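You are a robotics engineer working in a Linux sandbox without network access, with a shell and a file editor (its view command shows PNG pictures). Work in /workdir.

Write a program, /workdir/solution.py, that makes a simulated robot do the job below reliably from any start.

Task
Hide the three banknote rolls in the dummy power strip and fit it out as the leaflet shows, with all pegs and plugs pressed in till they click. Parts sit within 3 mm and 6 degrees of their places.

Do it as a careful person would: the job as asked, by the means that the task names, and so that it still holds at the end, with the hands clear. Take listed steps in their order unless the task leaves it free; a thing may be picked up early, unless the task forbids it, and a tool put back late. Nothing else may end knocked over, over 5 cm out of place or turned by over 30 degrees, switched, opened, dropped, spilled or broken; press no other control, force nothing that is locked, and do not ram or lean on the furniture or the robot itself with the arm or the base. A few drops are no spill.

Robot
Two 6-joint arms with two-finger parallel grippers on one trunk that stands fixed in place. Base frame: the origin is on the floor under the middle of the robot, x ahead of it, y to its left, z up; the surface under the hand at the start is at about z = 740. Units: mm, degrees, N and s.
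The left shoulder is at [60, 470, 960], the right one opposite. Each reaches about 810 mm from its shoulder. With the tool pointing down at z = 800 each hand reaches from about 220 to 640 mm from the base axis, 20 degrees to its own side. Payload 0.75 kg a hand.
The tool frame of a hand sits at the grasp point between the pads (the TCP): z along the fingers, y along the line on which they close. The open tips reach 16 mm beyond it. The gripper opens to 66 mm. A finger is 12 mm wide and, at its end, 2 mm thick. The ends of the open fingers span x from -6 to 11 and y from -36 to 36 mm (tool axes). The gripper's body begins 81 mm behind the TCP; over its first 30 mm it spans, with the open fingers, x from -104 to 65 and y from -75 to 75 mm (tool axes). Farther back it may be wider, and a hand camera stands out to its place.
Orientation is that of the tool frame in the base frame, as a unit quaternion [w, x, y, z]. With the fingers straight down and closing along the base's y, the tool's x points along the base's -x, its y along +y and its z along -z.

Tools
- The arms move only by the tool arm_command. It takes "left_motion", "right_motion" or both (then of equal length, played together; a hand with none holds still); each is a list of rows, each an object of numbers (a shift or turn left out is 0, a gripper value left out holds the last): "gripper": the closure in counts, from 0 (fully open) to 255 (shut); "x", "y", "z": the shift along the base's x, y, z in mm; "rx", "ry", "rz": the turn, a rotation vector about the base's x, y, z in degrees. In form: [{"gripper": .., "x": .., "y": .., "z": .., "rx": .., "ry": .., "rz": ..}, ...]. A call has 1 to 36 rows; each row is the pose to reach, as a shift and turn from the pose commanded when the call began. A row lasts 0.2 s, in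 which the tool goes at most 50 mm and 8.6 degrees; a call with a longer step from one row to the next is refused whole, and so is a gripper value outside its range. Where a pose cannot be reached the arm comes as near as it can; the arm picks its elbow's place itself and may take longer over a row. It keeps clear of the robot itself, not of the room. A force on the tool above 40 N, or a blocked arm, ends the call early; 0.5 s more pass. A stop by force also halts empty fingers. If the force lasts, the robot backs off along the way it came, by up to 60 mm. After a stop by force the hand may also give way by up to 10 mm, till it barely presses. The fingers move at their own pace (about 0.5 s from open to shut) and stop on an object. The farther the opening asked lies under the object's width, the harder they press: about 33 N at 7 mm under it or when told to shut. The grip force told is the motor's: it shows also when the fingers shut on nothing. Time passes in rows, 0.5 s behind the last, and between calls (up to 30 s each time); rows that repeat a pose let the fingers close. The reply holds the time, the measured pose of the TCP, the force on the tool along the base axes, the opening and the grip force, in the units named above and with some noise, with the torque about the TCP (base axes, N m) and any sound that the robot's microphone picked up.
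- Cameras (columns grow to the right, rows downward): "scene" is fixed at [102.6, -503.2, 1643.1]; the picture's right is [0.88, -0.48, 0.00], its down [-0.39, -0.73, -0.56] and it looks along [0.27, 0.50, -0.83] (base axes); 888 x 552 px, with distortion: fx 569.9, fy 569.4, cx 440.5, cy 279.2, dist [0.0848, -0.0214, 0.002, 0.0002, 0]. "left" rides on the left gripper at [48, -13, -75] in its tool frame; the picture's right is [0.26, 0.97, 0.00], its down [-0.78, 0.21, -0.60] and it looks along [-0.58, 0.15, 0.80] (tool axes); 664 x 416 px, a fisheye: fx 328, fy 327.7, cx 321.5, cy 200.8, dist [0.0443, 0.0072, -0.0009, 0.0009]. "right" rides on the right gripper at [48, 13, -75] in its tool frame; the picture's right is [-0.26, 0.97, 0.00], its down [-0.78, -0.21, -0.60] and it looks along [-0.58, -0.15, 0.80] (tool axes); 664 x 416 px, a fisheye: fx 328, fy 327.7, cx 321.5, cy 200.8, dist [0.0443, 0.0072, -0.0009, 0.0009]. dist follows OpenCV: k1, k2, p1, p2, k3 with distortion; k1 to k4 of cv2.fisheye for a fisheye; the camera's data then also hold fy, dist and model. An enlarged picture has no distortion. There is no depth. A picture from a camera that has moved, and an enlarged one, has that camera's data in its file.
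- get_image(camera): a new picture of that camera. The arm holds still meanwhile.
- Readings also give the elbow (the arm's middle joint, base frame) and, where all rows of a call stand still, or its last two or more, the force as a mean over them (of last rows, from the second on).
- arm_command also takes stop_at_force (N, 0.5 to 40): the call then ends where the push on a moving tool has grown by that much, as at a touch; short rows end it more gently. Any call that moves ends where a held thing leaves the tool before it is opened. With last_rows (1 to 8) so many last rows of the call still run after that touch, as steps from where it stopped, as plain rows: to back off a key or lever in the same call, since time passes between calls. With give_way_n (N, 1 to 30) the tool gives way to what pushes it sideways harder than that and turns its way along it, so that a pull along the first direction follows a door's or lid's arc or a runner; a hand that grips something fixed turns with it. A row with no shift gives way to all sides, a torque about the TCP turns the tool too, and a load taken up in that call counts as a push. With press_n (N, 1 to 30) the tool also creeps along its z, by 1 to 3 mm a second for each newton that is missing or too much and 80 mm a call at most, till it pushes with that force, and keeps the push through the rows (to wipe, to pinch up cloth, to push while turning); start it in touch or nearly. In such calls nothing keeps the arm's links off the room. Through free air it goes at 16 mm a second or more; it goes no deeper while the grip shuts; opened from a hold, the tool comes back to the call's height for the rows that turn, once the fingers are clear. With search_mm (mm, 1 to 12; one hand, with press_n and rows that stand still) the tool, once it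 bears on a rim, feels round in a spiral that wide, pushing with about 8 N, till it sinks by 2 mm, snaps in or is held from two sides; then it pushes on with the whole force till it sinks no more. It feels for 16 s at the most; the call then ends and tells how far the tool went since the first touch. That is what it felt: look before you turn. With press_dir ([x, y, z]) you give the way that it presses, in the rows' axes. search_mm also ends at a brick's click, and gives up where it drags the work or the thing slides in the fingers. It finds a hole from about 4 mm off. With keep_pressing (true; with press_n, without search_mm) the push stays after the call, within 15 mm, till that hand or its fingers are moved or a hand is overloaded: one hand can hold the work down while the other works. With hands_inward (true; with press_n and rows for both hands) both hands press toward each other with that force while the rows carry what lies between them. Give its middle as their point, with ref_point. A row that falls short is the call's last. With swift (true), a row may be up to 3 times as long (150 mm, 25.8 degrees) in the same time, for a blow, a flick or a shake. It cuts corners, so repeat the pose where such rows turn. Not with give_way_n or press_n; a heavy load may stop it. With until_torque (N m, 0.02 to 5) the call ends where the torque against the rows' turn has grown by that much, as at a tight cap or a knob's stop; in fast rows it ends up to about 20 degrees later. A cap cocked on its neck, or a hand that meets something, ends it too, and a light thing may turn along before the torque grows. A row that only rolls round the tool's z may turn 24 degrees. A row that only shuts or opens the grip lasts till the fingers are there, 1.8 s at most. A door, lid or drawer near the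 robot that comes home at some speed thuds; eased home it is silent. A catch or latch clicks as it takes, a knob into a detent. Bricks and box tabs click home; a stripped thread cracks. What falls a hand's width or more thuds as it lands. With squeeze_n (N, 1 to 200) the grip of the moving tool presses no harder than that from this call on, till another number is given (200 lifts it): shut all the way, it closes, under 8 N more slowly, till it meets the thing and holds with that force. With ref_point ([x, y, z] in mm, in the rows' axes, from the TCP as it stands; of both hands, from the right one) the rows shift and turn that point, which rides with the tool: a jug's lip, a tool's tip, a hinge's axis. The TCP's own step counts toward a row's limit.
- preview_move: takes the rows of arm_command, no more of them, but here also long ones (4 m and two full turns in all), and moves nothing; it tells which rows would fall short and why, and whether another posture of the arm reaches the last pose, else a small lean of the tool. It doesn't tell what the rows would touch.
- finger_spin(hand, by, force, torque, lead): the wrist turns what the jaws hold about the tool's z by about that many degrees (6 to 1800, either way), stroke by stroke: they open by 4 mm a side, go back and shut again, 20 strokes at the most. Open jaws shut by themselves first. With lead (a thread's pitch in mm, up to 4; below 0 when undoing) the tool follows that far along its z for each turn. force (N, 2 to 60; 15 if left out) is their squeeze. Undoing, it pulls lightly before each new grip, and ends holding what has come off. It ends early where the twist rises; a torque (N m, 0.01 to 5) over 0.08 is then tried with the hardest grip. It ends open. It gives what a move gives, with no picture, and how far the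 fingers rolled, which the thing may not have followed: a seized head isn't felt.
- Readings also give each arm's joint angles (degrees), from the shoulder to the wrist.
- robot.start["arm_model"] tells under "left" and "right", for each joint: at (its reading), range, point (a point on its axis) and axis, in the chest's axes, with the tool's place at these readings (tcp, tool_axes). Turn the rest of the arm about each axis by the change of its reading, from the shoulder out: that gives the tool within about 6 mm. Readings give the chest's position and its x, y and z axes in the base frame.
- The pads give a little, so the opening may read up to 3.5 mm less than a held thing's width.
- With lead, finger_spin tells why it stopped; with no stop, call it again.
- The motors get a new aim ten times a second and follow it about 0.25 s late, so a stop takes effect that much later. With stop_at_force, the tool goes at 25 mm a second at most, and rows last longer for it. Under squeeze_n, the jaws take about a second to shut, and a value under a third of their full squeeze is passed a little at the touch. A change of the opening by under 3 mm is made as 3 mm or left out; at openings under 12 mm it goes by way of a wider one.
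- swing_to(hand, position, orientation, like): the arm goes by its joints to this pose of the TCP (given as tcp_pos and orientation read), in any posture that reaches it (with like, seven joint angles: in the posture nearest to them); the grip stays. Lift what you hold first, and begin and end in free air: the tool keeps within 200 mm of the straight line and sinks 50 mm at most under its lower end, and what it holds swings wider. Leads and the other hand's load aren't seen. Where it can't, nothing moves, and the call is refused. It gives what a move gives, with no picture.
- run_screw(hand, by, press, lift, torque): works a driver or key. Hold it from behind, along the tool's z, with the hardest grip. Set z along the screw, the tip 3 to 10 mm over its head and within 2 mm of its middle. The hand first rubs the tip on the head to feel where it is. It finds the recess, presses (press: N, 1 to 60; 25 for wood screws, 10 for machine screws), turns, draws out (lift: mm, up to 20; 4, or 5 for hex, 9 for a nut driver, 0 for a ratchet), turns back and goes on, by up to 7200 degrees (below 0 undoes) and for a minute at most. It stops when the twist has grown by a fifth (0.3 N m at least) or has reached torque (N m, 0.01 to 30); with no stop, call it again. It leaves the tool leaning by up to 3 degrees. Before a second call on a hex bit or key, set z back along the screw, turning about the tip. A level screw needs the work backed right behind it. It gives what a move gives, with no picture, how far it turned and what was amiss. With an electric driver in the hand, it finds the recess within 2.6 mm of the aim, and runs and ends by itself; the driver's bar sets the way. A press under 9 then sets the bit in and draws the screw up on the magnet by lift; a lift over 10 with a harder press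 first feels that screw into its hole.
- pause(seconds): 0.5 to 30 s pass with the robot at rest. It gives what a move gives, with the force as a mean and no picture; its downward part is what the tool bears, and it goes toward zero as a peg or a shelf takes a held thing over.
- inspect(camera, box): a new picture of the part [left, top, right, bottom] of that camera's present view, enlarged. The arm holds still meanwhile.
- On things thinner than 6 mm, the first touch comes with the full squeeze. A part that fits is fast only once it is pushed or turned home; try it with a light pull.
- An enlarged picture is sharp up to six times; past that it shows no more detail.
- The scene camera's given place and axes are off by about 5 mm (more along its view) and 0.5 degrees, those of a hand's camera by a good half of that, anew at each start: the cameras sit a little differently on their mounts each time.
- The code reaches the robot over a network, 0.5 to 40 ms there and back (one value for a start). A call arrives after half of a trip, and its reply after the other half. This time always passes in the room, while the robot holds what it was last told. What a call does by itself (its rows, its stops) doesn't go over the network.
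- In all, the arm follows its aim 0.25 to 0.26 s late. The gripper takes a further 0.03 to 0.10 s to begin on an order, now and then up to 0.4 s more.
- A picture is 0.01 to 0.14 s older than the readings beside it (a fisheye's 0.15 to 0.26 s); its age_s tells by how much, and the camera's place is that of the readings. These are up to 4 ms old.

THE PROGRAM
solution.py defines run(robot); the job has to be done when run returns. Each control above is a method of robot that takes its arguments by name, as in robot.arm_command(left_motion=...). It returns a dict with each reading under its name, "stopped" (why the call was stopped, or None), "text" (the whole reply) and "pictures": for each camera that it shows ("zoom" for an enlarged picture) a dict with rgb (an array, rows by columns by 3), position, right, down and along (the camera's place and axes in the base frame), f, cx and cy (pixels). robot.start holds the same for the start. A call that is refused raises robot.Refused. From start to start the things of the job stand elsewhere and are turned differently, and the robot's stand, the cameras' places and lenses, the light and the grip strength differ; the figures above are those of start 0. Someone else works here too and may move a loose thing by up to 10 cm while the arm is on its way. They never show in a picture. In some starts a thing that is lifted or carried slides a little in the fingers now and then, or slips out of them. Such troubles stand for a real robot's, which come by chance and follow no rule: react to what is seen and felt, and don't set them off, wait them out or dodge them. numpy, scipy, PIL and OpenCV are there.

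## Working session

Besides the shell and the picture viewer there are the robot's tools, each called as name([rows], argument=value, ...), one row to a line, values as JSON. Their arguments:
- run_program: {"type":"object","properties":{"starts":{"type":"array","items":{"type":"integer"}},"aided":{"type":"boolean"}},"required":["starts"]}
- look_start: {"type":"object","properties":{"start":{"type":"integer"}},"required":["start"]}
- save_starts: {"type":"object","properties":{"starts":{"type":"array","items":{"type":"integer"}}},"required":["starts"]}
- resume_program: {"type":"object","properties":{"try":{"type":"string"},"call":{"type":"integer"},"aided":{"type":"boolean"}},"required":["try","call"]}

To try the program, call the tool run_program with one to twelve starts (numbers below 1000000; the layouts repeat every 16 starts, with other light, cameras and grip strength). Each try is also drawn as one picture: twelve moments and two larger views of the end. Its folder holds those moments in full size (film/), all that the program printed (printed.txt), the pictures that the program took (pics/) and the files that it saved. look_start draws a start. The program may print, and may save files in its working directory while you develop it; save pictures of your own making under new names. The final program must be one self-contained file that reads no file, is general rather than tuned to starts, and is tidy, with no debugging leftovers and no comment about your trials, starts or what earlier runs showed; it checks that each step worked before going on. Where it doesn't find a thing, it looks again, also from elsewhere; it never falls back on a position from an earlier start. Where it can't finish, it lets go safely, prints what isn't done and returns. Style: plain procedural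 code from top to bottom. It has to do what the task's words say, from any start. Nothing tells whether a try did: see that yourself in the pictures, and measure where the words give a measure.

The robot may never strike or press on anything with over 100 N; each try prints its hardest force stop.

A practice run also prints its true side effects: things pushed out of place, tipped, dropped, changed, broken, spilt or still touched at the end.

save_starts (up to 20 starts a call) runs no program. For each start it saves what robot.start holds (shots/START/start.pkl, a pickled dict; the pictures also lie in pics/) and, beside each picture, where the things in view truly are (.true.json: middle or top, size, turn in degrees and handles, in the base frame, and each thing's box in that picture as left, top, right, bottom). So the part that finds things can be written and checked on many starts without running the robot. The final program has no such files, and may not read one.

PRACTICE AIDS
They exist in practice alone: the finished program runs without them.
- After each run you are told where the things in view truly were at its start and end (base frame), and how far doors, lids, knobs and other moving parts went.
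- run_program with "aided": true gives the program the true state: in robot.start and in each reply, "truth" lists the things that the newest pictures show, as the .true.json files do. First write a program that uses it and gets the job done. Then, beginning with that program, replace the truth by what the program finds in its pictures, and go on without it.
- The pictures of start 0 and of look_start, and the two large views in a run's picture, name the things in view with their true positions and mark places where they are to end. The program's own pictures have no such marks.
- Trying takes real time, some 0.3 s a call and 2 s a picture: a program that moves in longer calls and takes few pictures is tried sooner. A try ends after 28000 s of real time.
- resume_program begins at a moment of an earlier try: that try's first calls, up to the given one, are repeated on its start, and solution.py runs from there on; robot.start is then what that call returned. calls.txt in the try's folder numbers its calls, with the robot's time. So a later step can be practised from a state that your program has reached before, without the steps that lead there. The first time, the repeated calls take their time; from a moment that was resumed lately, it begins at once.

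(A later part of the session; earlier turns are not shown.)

View /workdir/dev/m0.png

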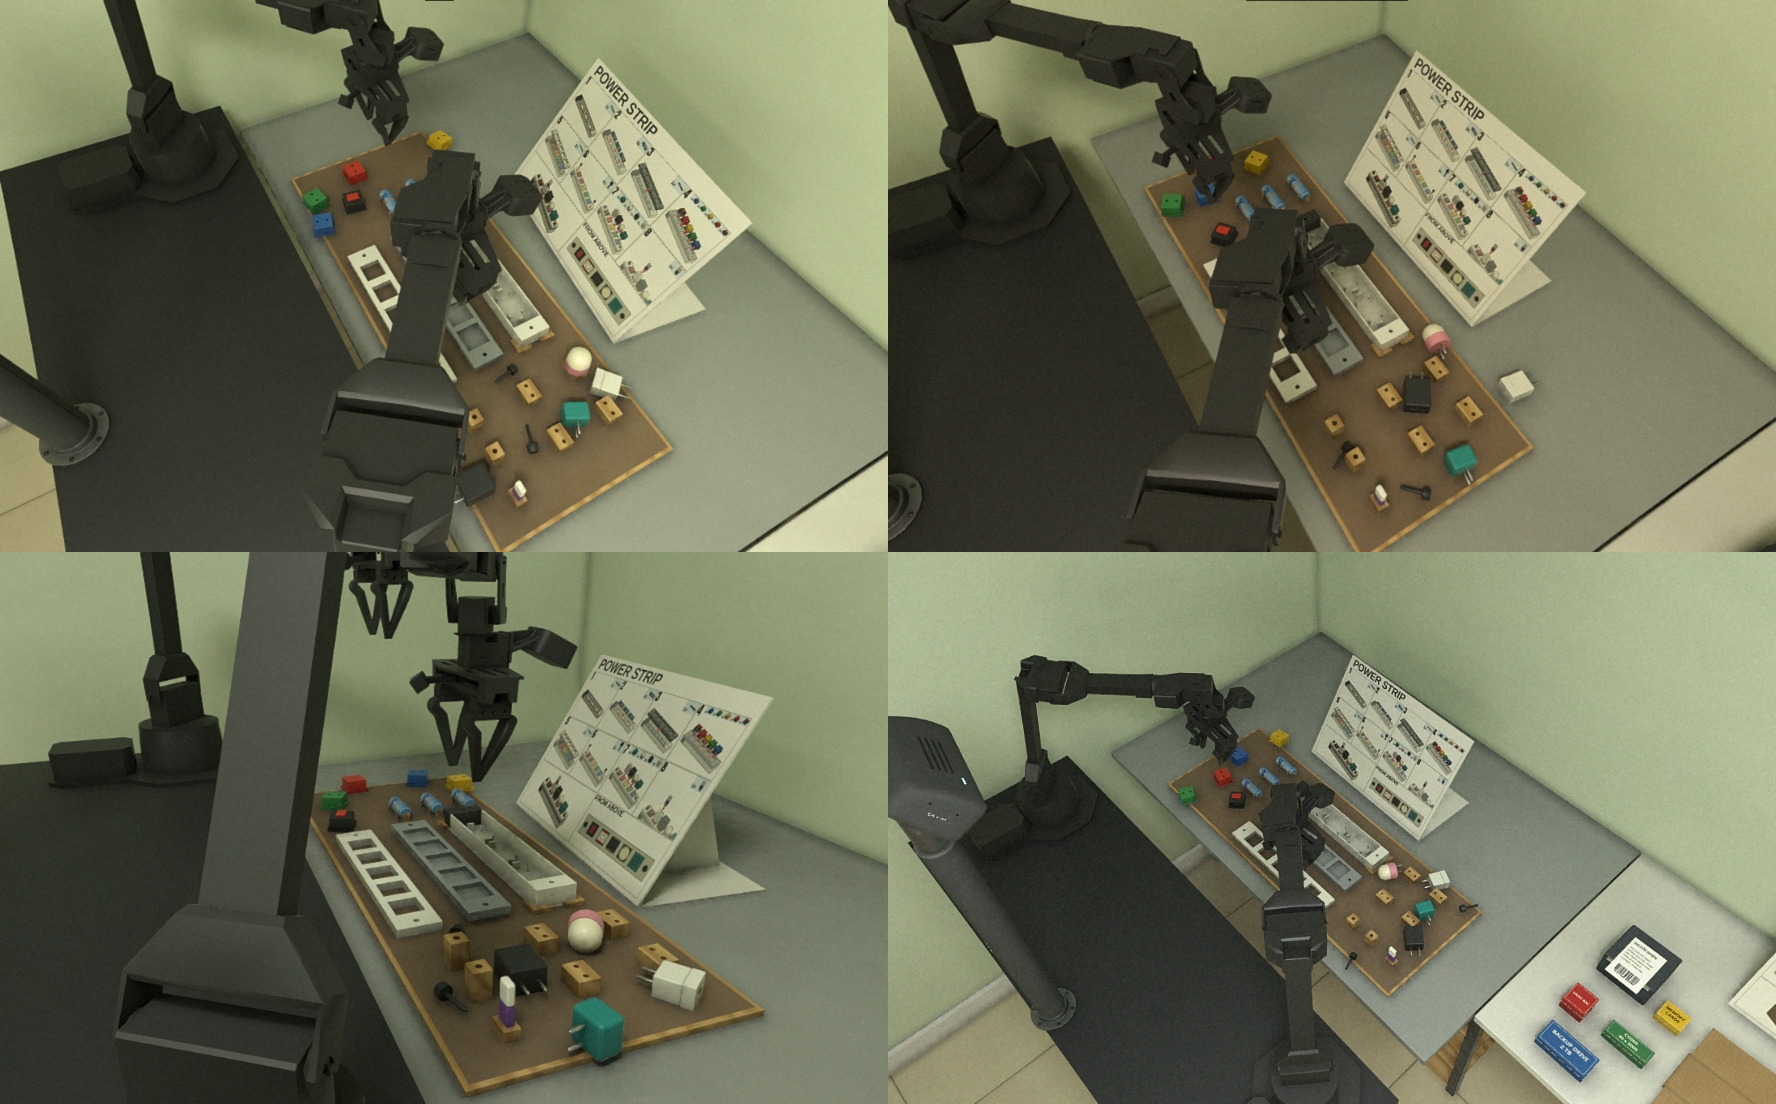

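View /workdir/dev/m1.png

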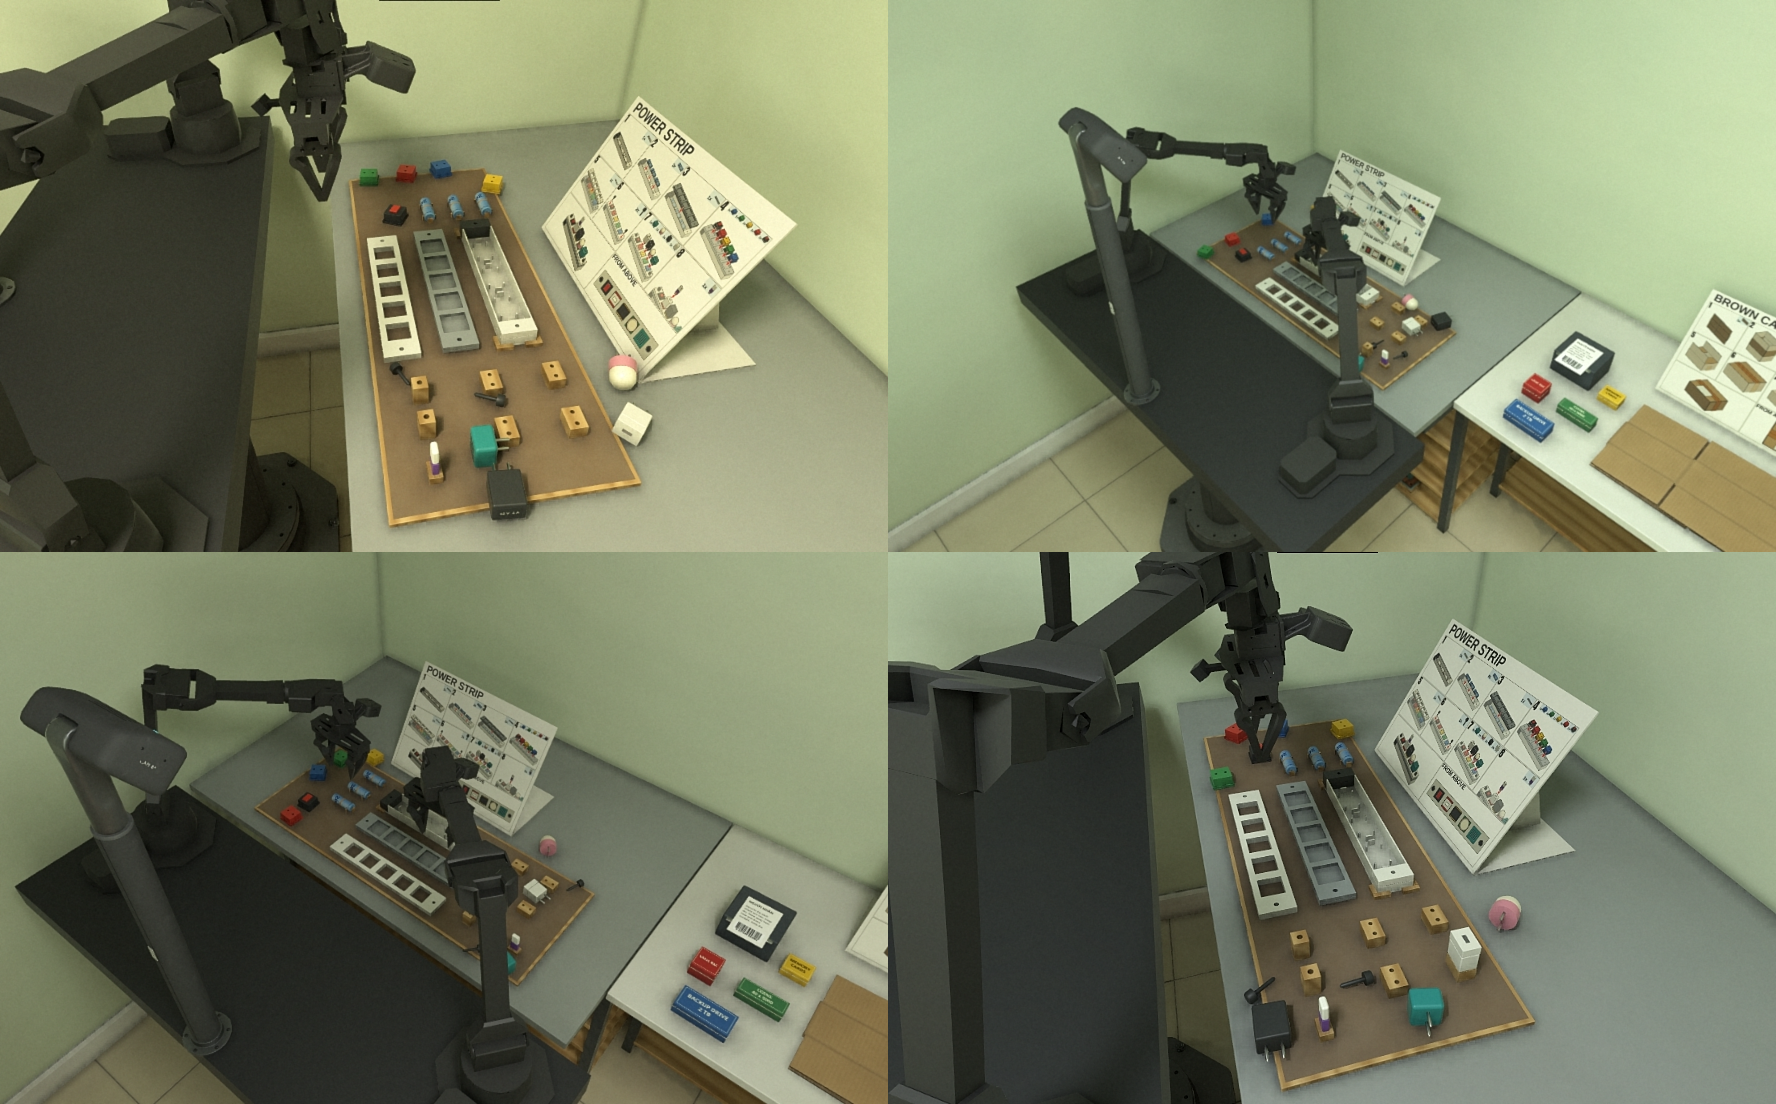

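View /workdir/dev/m2.png

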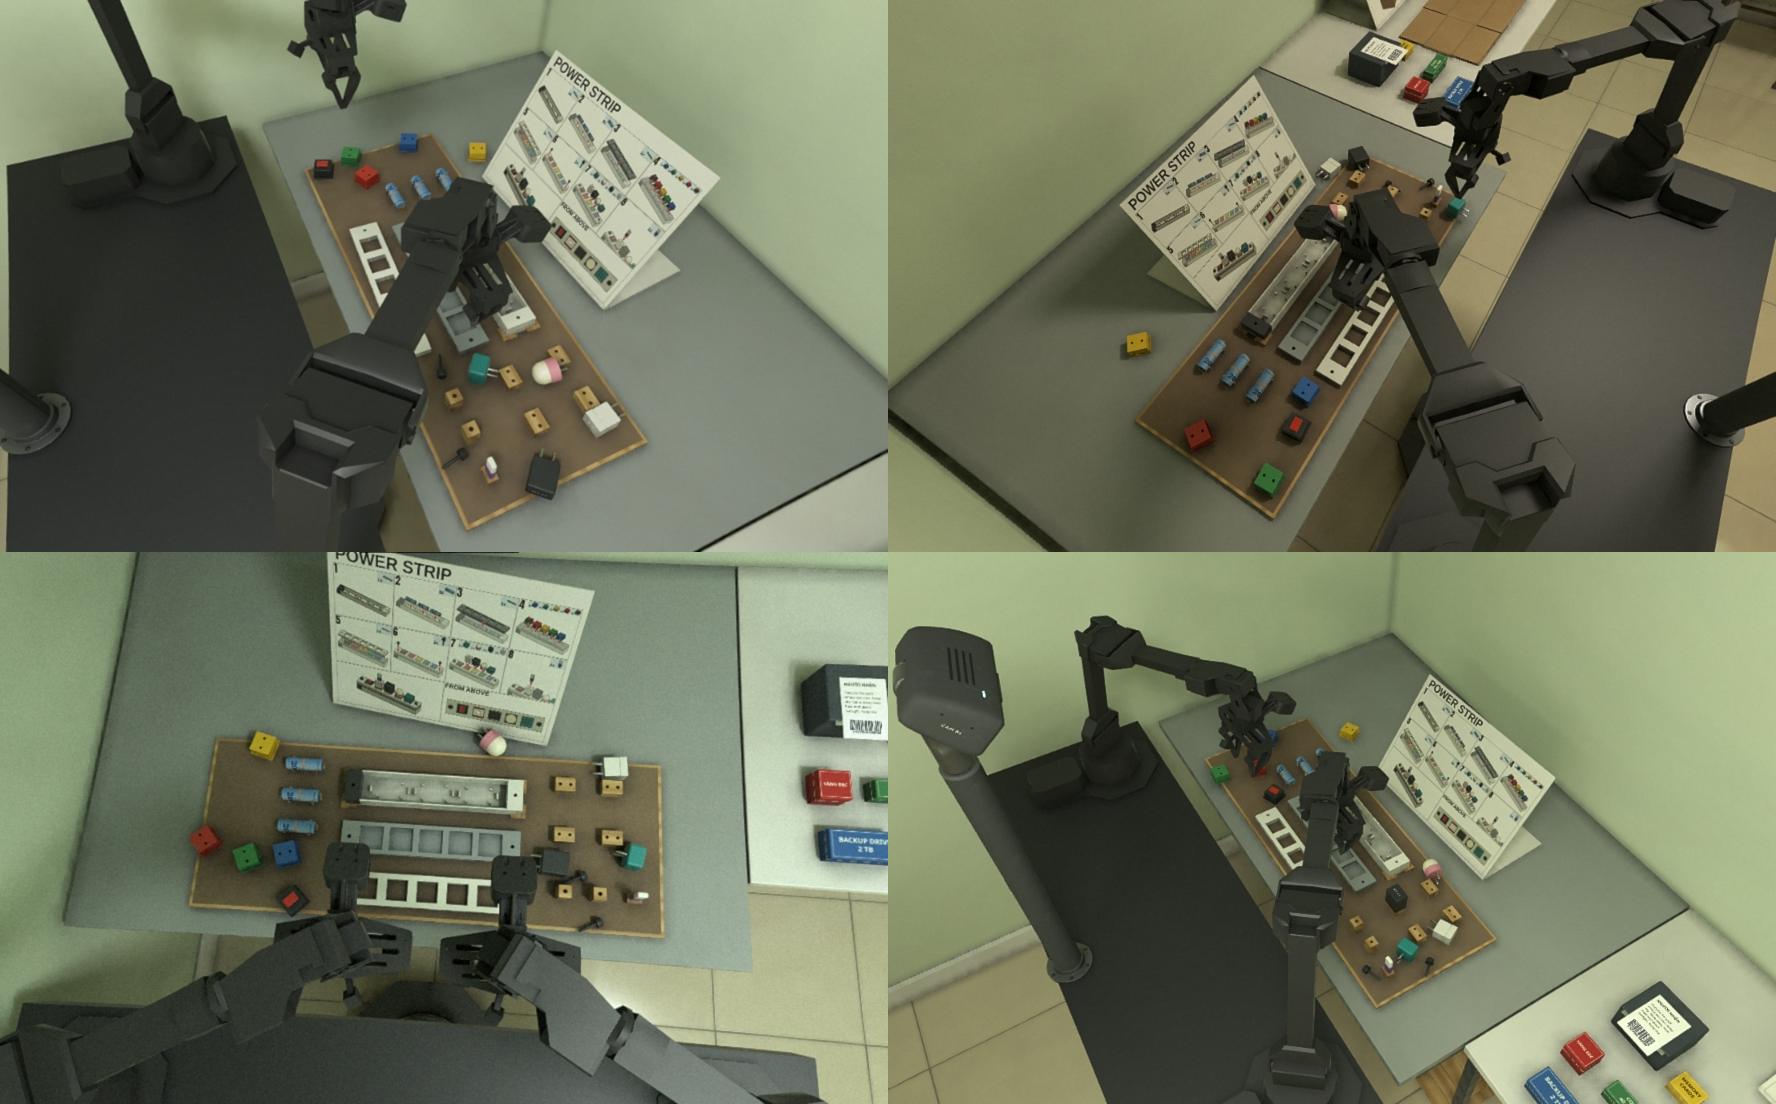

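View /workdir/dev/m3.png

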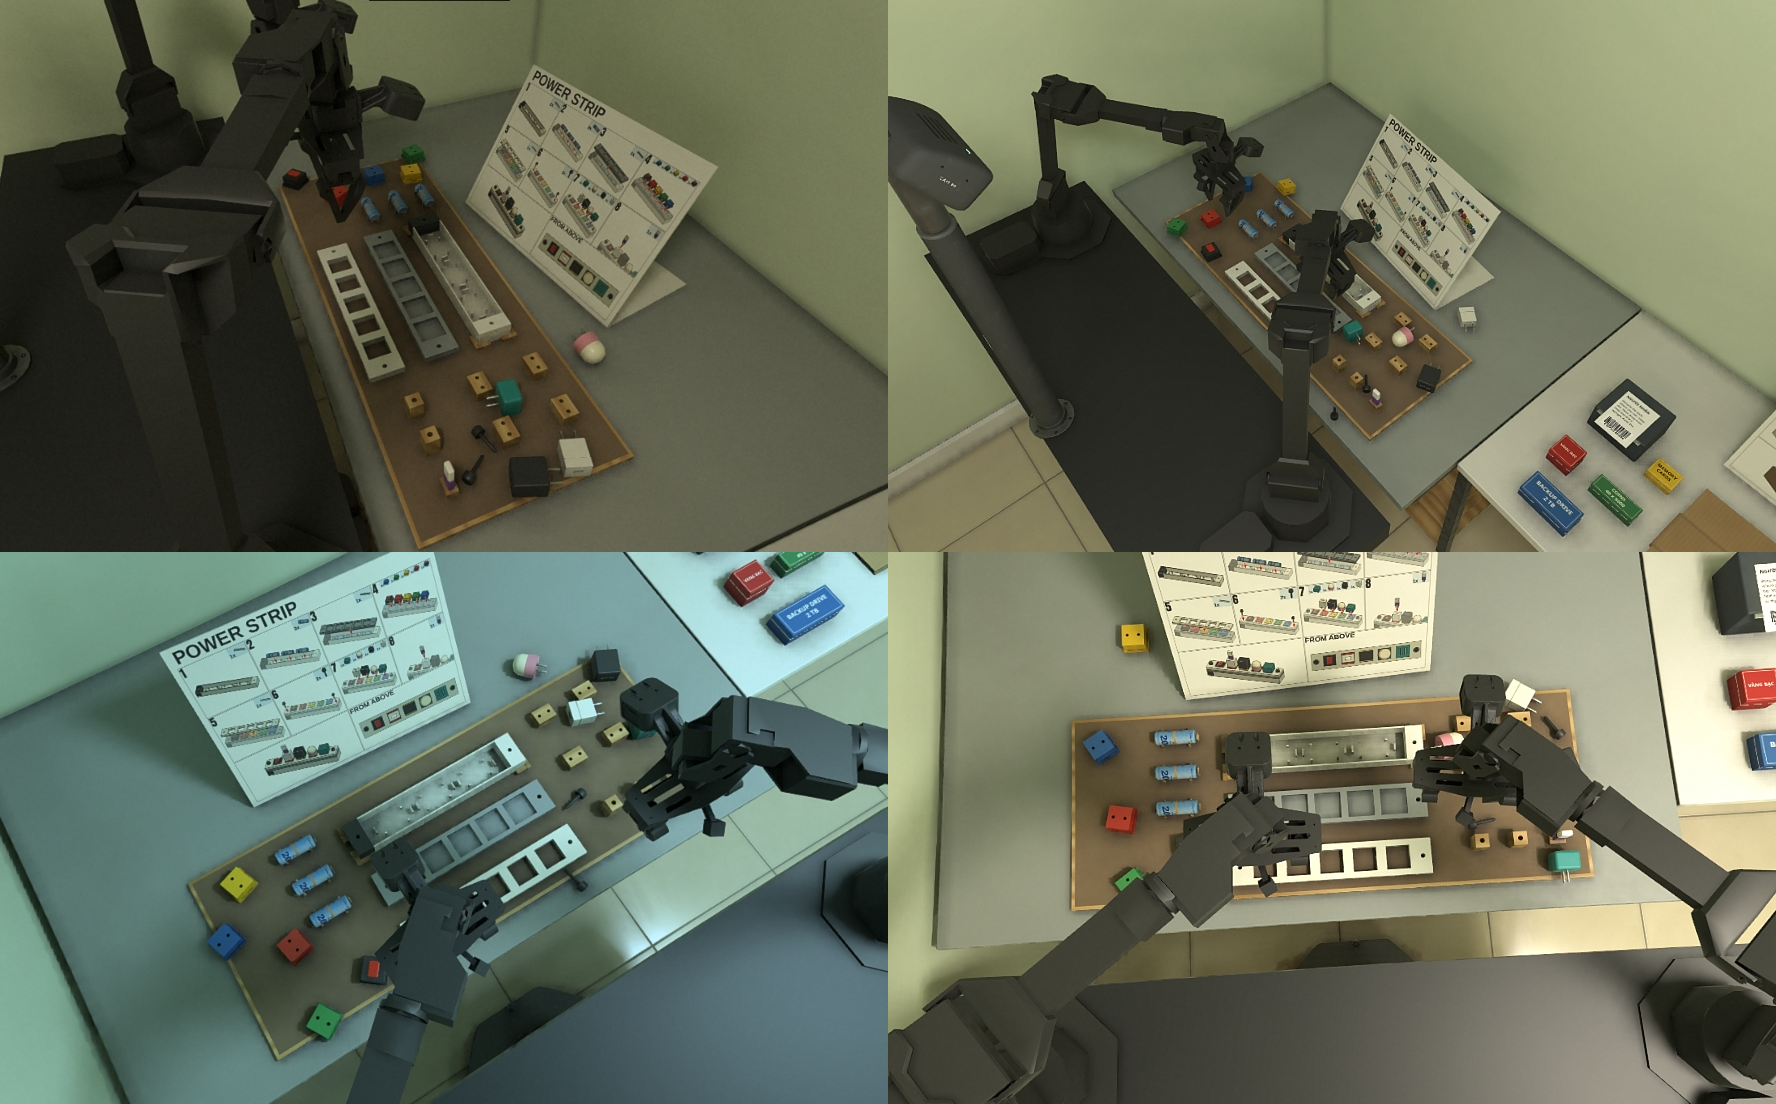

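```bash
cd /workdir; python3 -c "
import json,pickle
for i in range(16):
    print('---',i)
    seen={}
    for c in ['scene','left','right']:
        for t in json.load(open(f'shots/{i}/pics/000_{c}.true.json'))['things']:
            seen[(t['name'],tuple(t['centre']))]=t
    print('; '.join('%s %s y%d t%d'%(k[0].replace(' socket insert','').replace('banknote ','')[:12],[int(v) for v in t['centre']],t['yaw'],t['tilt']) for k,t in sorted(seen.items())))
"
```

```text
--- 0
blue roll [398, 245, 759] y0 t90; blue roll [458, 245, 759] y0 t90; blue roll [518, 245, 759] y0 t90; blue [254, 258, 760] y-16 t0; face frame [293, 0, 754] y-90 t0; green [264, 324, 760] y-80 t0; locking peg [373, -303, 757] y-20 t90; locking peg [397, -194, 757] y100 t90; mains adapto [251, -323, 764] y87 t90; mosquito rep [449, -316, 768] y-116 t90; night light [508, -240, 779] y-90 t0; phone charge [538, -296, 761] y-141 t90; red [368, 360, 760] y-90 t0; socket deck [385, 0, 756] y-90 t0; switch inser [332, 285, 762] y-100 t0; yellow [577, 360, 757] y19 t12
--- 1
blue roll [448, 295, 759] y0 t90; blue roll [508, 295, 759] y0 t90; blue roll [568, 295, 759] y0 t90; blue [395, 375, 760] y81 t0; face frame [343, 50, 754] y-90 t0; green [324, 381, 760] y-32 t0; locking peg [345, -233, 757] y116 t90; locking peg [412, -331, 757] y-136 t90; mains adapto [506, -205, 764] y-35 t90; mosquito rep [491, -341, 768] y-82 t90; night light [589, -151, 768] y-11 t90; phone charge [664, -281, 753] y-97 t90; red [430, 447, 760] y122 t0; socket deck [435, 50, 756] y-90 t0; switch inser [379, 258, 762] y-140 t0; yellow [526, 404, 760] y122 t0
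--- 2
blue roll [398, 345, 759] y0 t90; blue roll [458, 345, 759] y0 t90; blue roll [518, 345, 759] y0 t90; blue [483, 496, 760] y155 t0; face frame [293, 100, 754] y-90 t0; green [299, 423, 760] y151 t0; locking peg [276, -208, 757] y-75 t89; locking peg [320, -100, 757] y-136 t89; mains adapto [357, -204, 764] y177 t90; mosquito rep [367, -312, 768] y-87 t90; night light [463, -154, 768] y-125 t90; phone charge [492, -264, 761] y36 t90; red [356, 505, 760] y-85 t0; socket deck [385, 100, 756] y-90 t0; switch inser [287, 316, 762] y-23 t0; yellow [547, 433, 760] y1 t0
--- 3
blue roll [498, 245, 759] y0 t90; blue roll [558, 245, 759] y0 t90; blue roll [618, 245, 759] y0 t90; blue [543, 360, 760] y-90 t0; face frame [393, 0, 754] y-90 t0; green [355, 341, 760] y156 t0; locking peg [335, -306, 757] y110 t90; locking peg [644, -393, 757] y62 t90; mains adapto [476, -370, 764] y140 t90; mosquito rep [548, -340, 768] y-93 t90; night light [575, -199, 768] y64 t90; phone charge [635, -291, 761] y63 t90; red [464, 329, 760] y75 t0; socket deck [485, 0, 756] y-90 t0; switch inser [442, 240, 762] y44 t0; yellow [674, 339, 758] y-169 t15
--- 4
blue roll [498, 245, 759] y0 t90; blue roll [558, 245, 759] y0 t90; blue roll [618, 245, 759] y0 t90; blue [556, 411, 760] y11 t0; face frame [393, 0, 754] y-90 t0; green [389, 402, 760] y170 t0; locking peg [386, -199, 757] y23 t90; locking peg [505, -264, 757] y64 t90; mains adapto [488, -406, 764] y-6 t90; mosquito rep [485, -349, 768] y-6 t90; night light [711, -250, 761] y-24 t97; phone charge [692, -333, 756] y-45 t83; red [475, 404, 760] y69 t0; socket deck [485, 0, 756] y-90 t0; switch inser [429, 235, 762] y151 t0; yellow [658, 322, 760] y64 t0
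--- 5
blue roll [448, 295, 759] y0 t90; blue roll [508, 295, 759] y0 t90; blue roll [568, 295, 759] y0 t90; blue [579, 438, 760] y51 t0; face frame [345, 30, 754] y-90 t0; green [309, 438, 760] y-72 t0; locking peg [406, -248, 757] y83 t90; locking peg [413, -325, 757] y75 t90; mains adapto [610, -323, 764] y-112 t90; mosquito rep [304, -262, 768] y-170 t90; night light [596, -199, 769] y-38 t97; phone charge [522, -280, 761] y170 t90; red [416, 432, 760] y-13 t0; socket deck [435, 50, 756] y-90 t0; switch inser [388, 339, 762] y-8 t0; yellow [755, 368, 752] y168 t0
--- 6
blue roll [448, 295, 759] y0 t90; blue roll [508, 295, 759] y0 t90; blue roll [568, 295, 759] y0 t90; blue [487, 428, 760] y-54 t0; face frame [343, 50, 754] y-90 t0; green [568, 420, 760] y-90 t0; locking peg [299, -244, 757] y50 t90; locking peg [596, -323, 755] y116 t79; mains adapto [415, -197, 764] y153 t90; mosquito rep [301, -321, 768] y166 t90; night light [657, -207, 761] y34 t97; phone charge [518, -270, 761] y170 t90; red [328, 364, 760] y86 t0; socket deck [435, 50, 756] y-90 t0; switch inser [391, 367, 762] y95 t0; yellow [634, 357, 756] y87 t12
--- 7
blue roll [448, 295, 759] y0 t90; blue roll [508, 295, 759] y0 t90; blue roll [568, 295, 759] y0 t90; blue [458, 445, 760] y-114 t0; face frame [343, 50, 754] y-90 t0; green [309, 273, 760] y4 t0; locking peg [295, -234, 751] y121 t96; locking peg [416, -262, 757] y94 t90; mains adapto [296, -310, 764] y176 t90; mosquito rep [481, -337, 768] y-108 t90; night light [660, -208, 761] y45 t97; phone charge [558, -275, 779] y-90 t0; red [366, 446, 760] y-50 t0; socket deck [435, 50, 756] y-90 t0; switch inser [398, 347, 762] y180 t0; yellow [596, 400, 760] y100 t0
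--- 8
blue roll [448, 295, 759] y0 t90; blue roll [508, 295, 759] y0 t90; blue roll [568, 295, 759] y0 t90; blue [542, 446, 760] y154 t0; face frame [345, 80, 754] y-93 t0; green [402, 454, 760] y60 t0; locking peg [317, -275, 757] y101 t90; locking peg [367, -119, 757] y161 t90; mains adapto [433, -347, 764] y-43 t90; mosquito rep [427, -163, 768] y-40 t90; night light [529, -209, 768] y119 t97; phone charge [570, -312, 761] y-86 t90; red [412, 376, 760] y113 t0; socket deck [435, 50, 756] y-90 t0; switch inser [332, 439, 762] y-112 t0; yellow [679, 359, 752] y-27 t0
--- 9
blue roll [498, 345, 759] y0 t90; blue roll [558, 345, 759] y0 t90; blue roll [618, 345, 759] y0 t90; blue [416, 308, 760] y88 t0; face frame [393, 100, 754] y-90 t0; green [384, 474, 760] y3 t0; locking peg [452, -300, 757] y160 t90; locking peg [518, -251, 757] y81 t90; mains adapto [632, -280, 764] y54 t90; mosquito rep [348, -263, 768] y175 t90; night light [598, -93, 769] y-175 t97; phone charge [689, -214, 753] y-10 t90; red [538, 480, 760] y60 t0; socket deck [485, 100, 756] y-90 t0; switch inser [394, 374, 762] y6 t0; yellow [762, 402, 752] y-134 t0
--- 10
blue roll [498, 245, 759] y0 t90; blue roll [558, 245, 759] y0 t90; blue roll [618, 245, 759] y0 t90; blue [446, 257, 760] y108 t0; face frame [393, 0, 754] y-90 t0; green [435, 325, 760] y25 t0; locking peg [353, -289, 757] y28 t90; locking peg [434, -261, 757] y26 t90; mains adapto [460, -214, 764] y-4 t90; mosquito rep [481, -352, 768] y74 t90; night light [686, -100, 760] y138 t90; phone charge [645, -320, 761] y4 t90; red [461, 404, 760] y-141 t0; socket deck [485, 0, 756] y-90 t0; switch inser [363, 236, 762] y46 t0; yellow [649, 324, 760] y165 t0
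--- 11
blue roll [448, 295, 759] y0 t90; blue roll [508, 295, 759] y0 t90; blue roll [568, 295, 759] y0 t90; blue [476, 442, 760] y-46 t0; face frame [343, 50, 754] y-90 t0; green [302, 386, 760] y-96 t0; locking peg [326, -304, 757] y-162 t90; locking peg [436, -353, 757] y131 t90; mains adapto [463, -190, 782] y-90 t0; mosquito rep [409, -303, 768] y-148 t90; night light [590, -160, 768] y-12 t90; phone charge [514, -293, 761] y26 t90; red [395, 357, 760] y79 t0; socket deck [435, 50, 756] y-90 t0; switch inser [390, 252, 762] y21 t0; yellow [683, 355, 752] y116 t0
--- 12
blue roll [398, 245, 759] y0 t90; blue roll [458, 245, 759] y0 t90; blue roll [518, 245, 759] y0 t90; blue [443, 360, 760] y-90 t0; face frame [293, 0, 754] y-90 t0; green [553, 405, 760] y-80 t0; locking peg [350, -356, 757] y124 t90; locking peg [381, -324, 757] y14 t90; mains adapto [417, -401, 764] y-111 t90; mosquito rep [430, -279, 768] y173 t90; night light [605, -237, 760] y4 t97; phone charge [483, -387, 761] y162 t90; red [349, 319, 760] y-57 t0; socket deck [385, 0, 756] y-90 t0; switch inser [281, 413, 762] y-138 t0; yellow [520, 332, 760] y82 t0
--- 13
blue roll [448, 245, 759] y0 t90; blue roll [508, 245, 759] y0 t90; blue roll [568, 245, 759] y0 t90; blue [541, 394, 760] y-131 t0; face frame [343, 0, 754] y-90 t0; green [304, 371, 760] y24 t0; locking peg [271, -327, 762] y173 t180; locking peg [377, -313, 757] y57 t89; mains adapto [498, -393, 764] y-64 t90; mosquito rep [438, -201, 768] y-88 t90; night light [525, -279, 768] y176 t90; phone charge [684, -335, 753] y145 t90; red [391, 340, 760] y-93 t0; socket deck [435, 0, 756] y-90 t0; switch inser [325, 240, 762] y172 t0; yellow [627, 312, 757] y173 t14
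--- 14
blue roll [498, 245, 759] y0 t90; blue roll [558, 245, 759] y0 t90; blue roll [618, 245, 759] y0 t90; blue [542, 406, 760] y109 t0; face frame [393, 0, 754] y-90 t0; green [355, 333, 760] y-149 t0; locking peg [338, -121, 751] y142 t94; locking peg [451, -197, 757] y-167 t90; mains adapto [639, -391, 764] y-117 t90; mosquito rep [505, -376, 768] y-17 t90; night light [701, -274, 761] y42 t97; phone charge [575, -308, 761] y161 t90; red [478, 319, 760] y12 t0; socket deck [485, 0, 756] y-90 t0; switch inser [381, 231, 762] y52 t0; yellow [614, 349, 760] y-160 t0
--- 15
blue roll [448, 295, 759] y0 t90; blue roll [508, 295, 759] y0 t90; blue roll [568, 295, 759] y0 t90; blue [559, 418, 760] y-58 t0; face frame [343, 50, 754] y-90 t0; green [326, 368, 760] y-144 t0; locking peg [392, -199, 757] y-171 t90; locking peg [545, -332, 757] y123 t90; mains adapto [466, -338, 764] y106 t90; mosquito rep [309, -318, 768] y-169 t90; night light [521, -151, 769] y-97 t97; phone charge [595, -286, 761] y146 t90; red [435, 386, 760] y79 t0; socket deck [435, 50, 756] y-90 t0; switch inser [380, 277, 762] y-173 t0; yellow [752, 360, 752] y-90 t0
```

```bash
cd /workdir; cat > solution.py <<'EOF'
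import numpy as np
def run(robot):
    # start 10
    for box in [[320,0,600,200],[325,10,465,100],[455,20,595,110],[325,70,465,160],[445,80,585,170],[430,120,560,200],[335,205,535,320],[530,180,680,390]]:
        r=robot.inspect(camera='scene',box=box)
        print(r['text'])
        print({k:(v if k!='rgb' else v.shape) for k,v in r['pictures']['zoom'].items()})
EOF
```

```text
(no output)
```

run_program(starts=[10], aided=true)

```text
start 10: the program ran to its end; ended at 0 s after 8 calls; force stops 0; side effects: none; picture: runs/002_start10/film.png
truly, at the start (base frame, mm): blue banknote roll middle [618.0, 245.0, 759.0], turned 0.0 degrees; blue banknote roll middle [558.0, 245.0, 759.0], turned 0.0 degrees; blue banknote roll middle [498.0, 245.0, 759.0], turned 0.0 degrees; socket deck middle [485.0, 0.0, 756.0], turned -90.0 degrees; switch insert middle [363.0, 236.0, 762.0], turned 46.0 degrees; red socket insert middle [461.0, 404.0, 760.0], turned -141.0 degrees; yellow socket insert middle [649.0, 324.0, 760.0], turned 165.0 degrees; green socket insert middle [435.0, 325.0, 760.0], turned 25.0 degrees; blue socket insert middle [446.0, 257.0, 760.0], turned 108.0 degrees; face frame middle [393.0, 0.0, 754.0], turned -90.0 degrees; locking peg middle [434.0, -261.0, 757.0], turned 26.0 degrees; locking peg middle [353.0, -289.0, 757.0], turned 28.0 degrees; phone charger middle [645.0, -320.0, 761.0], turned 4.0 degrees; mains adaptor middle [460.0, -214.0, 764.0], turned -4.0 degrees; night light middle [686.0, -100.0, 760.0], turned 138.0 degrees; mosquito repeller middle [481.0, -352.0, 768.0], turned 74.0 degrees
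truly, at the end (base frame, mm): blue banknote roll middle [618.0, 245.0, 759.0], turned 0.0 degrees; blue banknote roll middle [558.0, 245.0, 759.0], turned 0.0 degrees; blue banknote roll middle [498.0, 245.0, 759.0], turned 0.0 degrees; socket deck middle [485.0, 0.0, 756.0], turned -90.0 degrees; switch insert middle [363.0, 236.0, 762.0], turned 46.0 degrees; red socket insert middle [461.0, 404.0, 760.0], turned -141.0 degrees; yellow socket insert middle [649.0, 324.0, 760.0], turned 165.0 degrees; green socket insert middle [435.0, 325.0, 760.0], turned 25.0 degrees; blue socket insert middle [446.0, 257.0, 760.0], turned 108.0 degrees; face frame middle [393.0, 0.0, 754.0], turned -90.0 degrees; locking peg middle [434.0, -261.0, 757.0], turned 26.0 degrees; locking peg middle [353.0, -289.0, 757.0], turned 28.0 degrees; phone charger middle [645.0, -320.0, 761.0], turned 4.0 degrees; mains adaptor middle [460.0, -214.0, 764.0], turned -4.0 degrees; night light middle [686.0, -100.0, 760.0], turned 138.0 degrees; mosquito repeller middle [481.0, -352.0, 768.0], turned 74.0 degrees
2.80 times; it has an f, cx and cy of its own
{'position': array([ 259. ,  -34. , 1825.1]), 'right': array([ 0.0644, -0.9979,  0.    ]), 'down': array([-0.9749, -0.0629, -0.2135]), 'along': array([ 0.213 ,  0.0137, -0.9769]), 'f': 1659.1, 'cx': 390.1, 'cy': 770.0, 'age_s': 0.033, 'rgb': (549, 888, 3)}
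6.25 times; it has an f, cx and cy of its own
{'position': array([ 259. ,  -34. , 1825.1]), 'right': array([ 0.0644, -0.9979,  0.    ]), 'down': array([-0.9749, -0.0629, -0.2135]), 'along': array([ 0.213 ,  0.0137, -0.9769]), 'f': 3701.3, 'cx': 725.3, 'cy': 1660.1, 'age_s': 0.039, 'rgb': (549, 888, 3)}
6.21 times; it has an f, cx and cy of its own
{'position': array([ 259. ,  -34. , 1825.1]), 'right': array([ 0.0644, -0.9979,  0.    ]), 'down': array([-0.9749, -0.0629, -0.2135]), 'along': array([ 0.213 ,  0.0137, -0.9769]), 'f': 3677.9, 'cx': -74.8, 'cy': 1590.1, 'age_s': 0.056, 'rgb': (549, 888, 3)}
6.18 times; it has an f, cx and cy of its own
{'position': array([ 259. ,  -34. , 1825.1]), 'right': array([ 0.0644, -0.9979,  0.    ]), 'down': array([-0.9749, -0.0629, -0.2135]), 'along': array([ 0.213 ,  0.0137, -0.9769]), 'f': 3661.3, 'cx': 723.3, 'cy': 1283.0, 'age_s': 0.029, 'rgb': (549, 888, 3)}
6.15 times; it has an f, cx and cy of its own
{'position': array([ 259. ,  -34. , 1825.1]), 'right': array([ 0.0644, -0.9979,  0.    ]), 'down': array([-0.9749, -0.0629, -0.2135]), 'along': array([ 0.213 ,  0.0137, -0.9769]), 'f': 3645.0, 'cx': -11.0, 'cy': 1217.2, 'age_s': 0.036, 'rgb': (549, 888, 3)}
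6.86 times; it has an f, cx and cy of its own
{'position': array([ 259. ,  -34. , 1825.1]), 'right': array([ 0.0644, -0.9979,  0.    ]), 'down': array([-0.9749, -0.0629, -0.2135]), 'along': array([ 0.213 ,  0.0137, -0.9769]), 'f': 4064.5, 'cx': 71.8, 'cy': 1089.6, 'age_s': 0.052, 'rgb': (549, 888, 3)}
4.45 times; it has an f, cx and cy of its own
{'position': array([ 259. ,  -34. , 1825.1]), 'right': array([ 0.0644, -0.9979,  0.    ]), 'down': array([-0.9749, -0.0629, -0.2135]), 'along': array([ 0.213 ,  0.0137, -0.9769]), 'f': 2637.5, 'cx': 468.3, 'cy': 349.0, 'age_s': 0.026, 'rgb': (549, 888, 3)}
2.63 times; it has an f, cx and cy of its own
{'position': array([ 259. ,  -34. , 1825.1]), 'right': array([ 0.0644, -0.9979,  0.    ]), 'down': array([-0.9749, -0.0629, -0.2135]), 'along': array([ 0.213 ,  0.0137, -0.9769]), 'f': 1556.3, 'cx': 16.6, 'cy': 259.9, 'age_s': 0.052, 'rgb': (549, 888, 3)}
```

```bash
cd /workdir; ls runs/002_start10 runs/002_start10/pics; cat runs/002_start10/calls.txt; python3 -c "
import cv2, numpy as np,glob
fs=sorted(glob.glob('runs/002_start10/pics/*zoom*.png'))
ims=[cv2.imread(f) for f in fs]
cv2.imwrite('dev/a.png',np.vstack([np.hstack(ims[1:3]),np.hstack(ims[3:5])]))
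cv2.imwrite('dev/b.png',np.vstack([np.hstack([ims[0],ims[5]]),np.hstack(ims[6:8])]))
"
```

```text
runs/002_start10:
calls.txt
film
film.png
pics
printed.txt
solution.py

runs/002_start10/pics:
000_left.json
000_left.png
000_right.json
000_right.png
000_scene.json
000_scene.png
001_zoom.json
001_zoom.png
002_zoom.json
002_zoom.png
003_zoom.json
003_zoom.png
004_zoom.json
004_zoom.png
005_zoom.json
005_zoom.png
006_zoom.json
006_zoom.png
007_zoom.json
007_zoom.png
008_zoom.json
008_zoom.png
1 0.1 s inspect
2 0.1 s inspect
3 0.1 s inspect
4 0.2 s inspect
5 0.2 s inspect
6 0.3 s inspect
7 0.3 s inspect
8 0.4 s inspect
```

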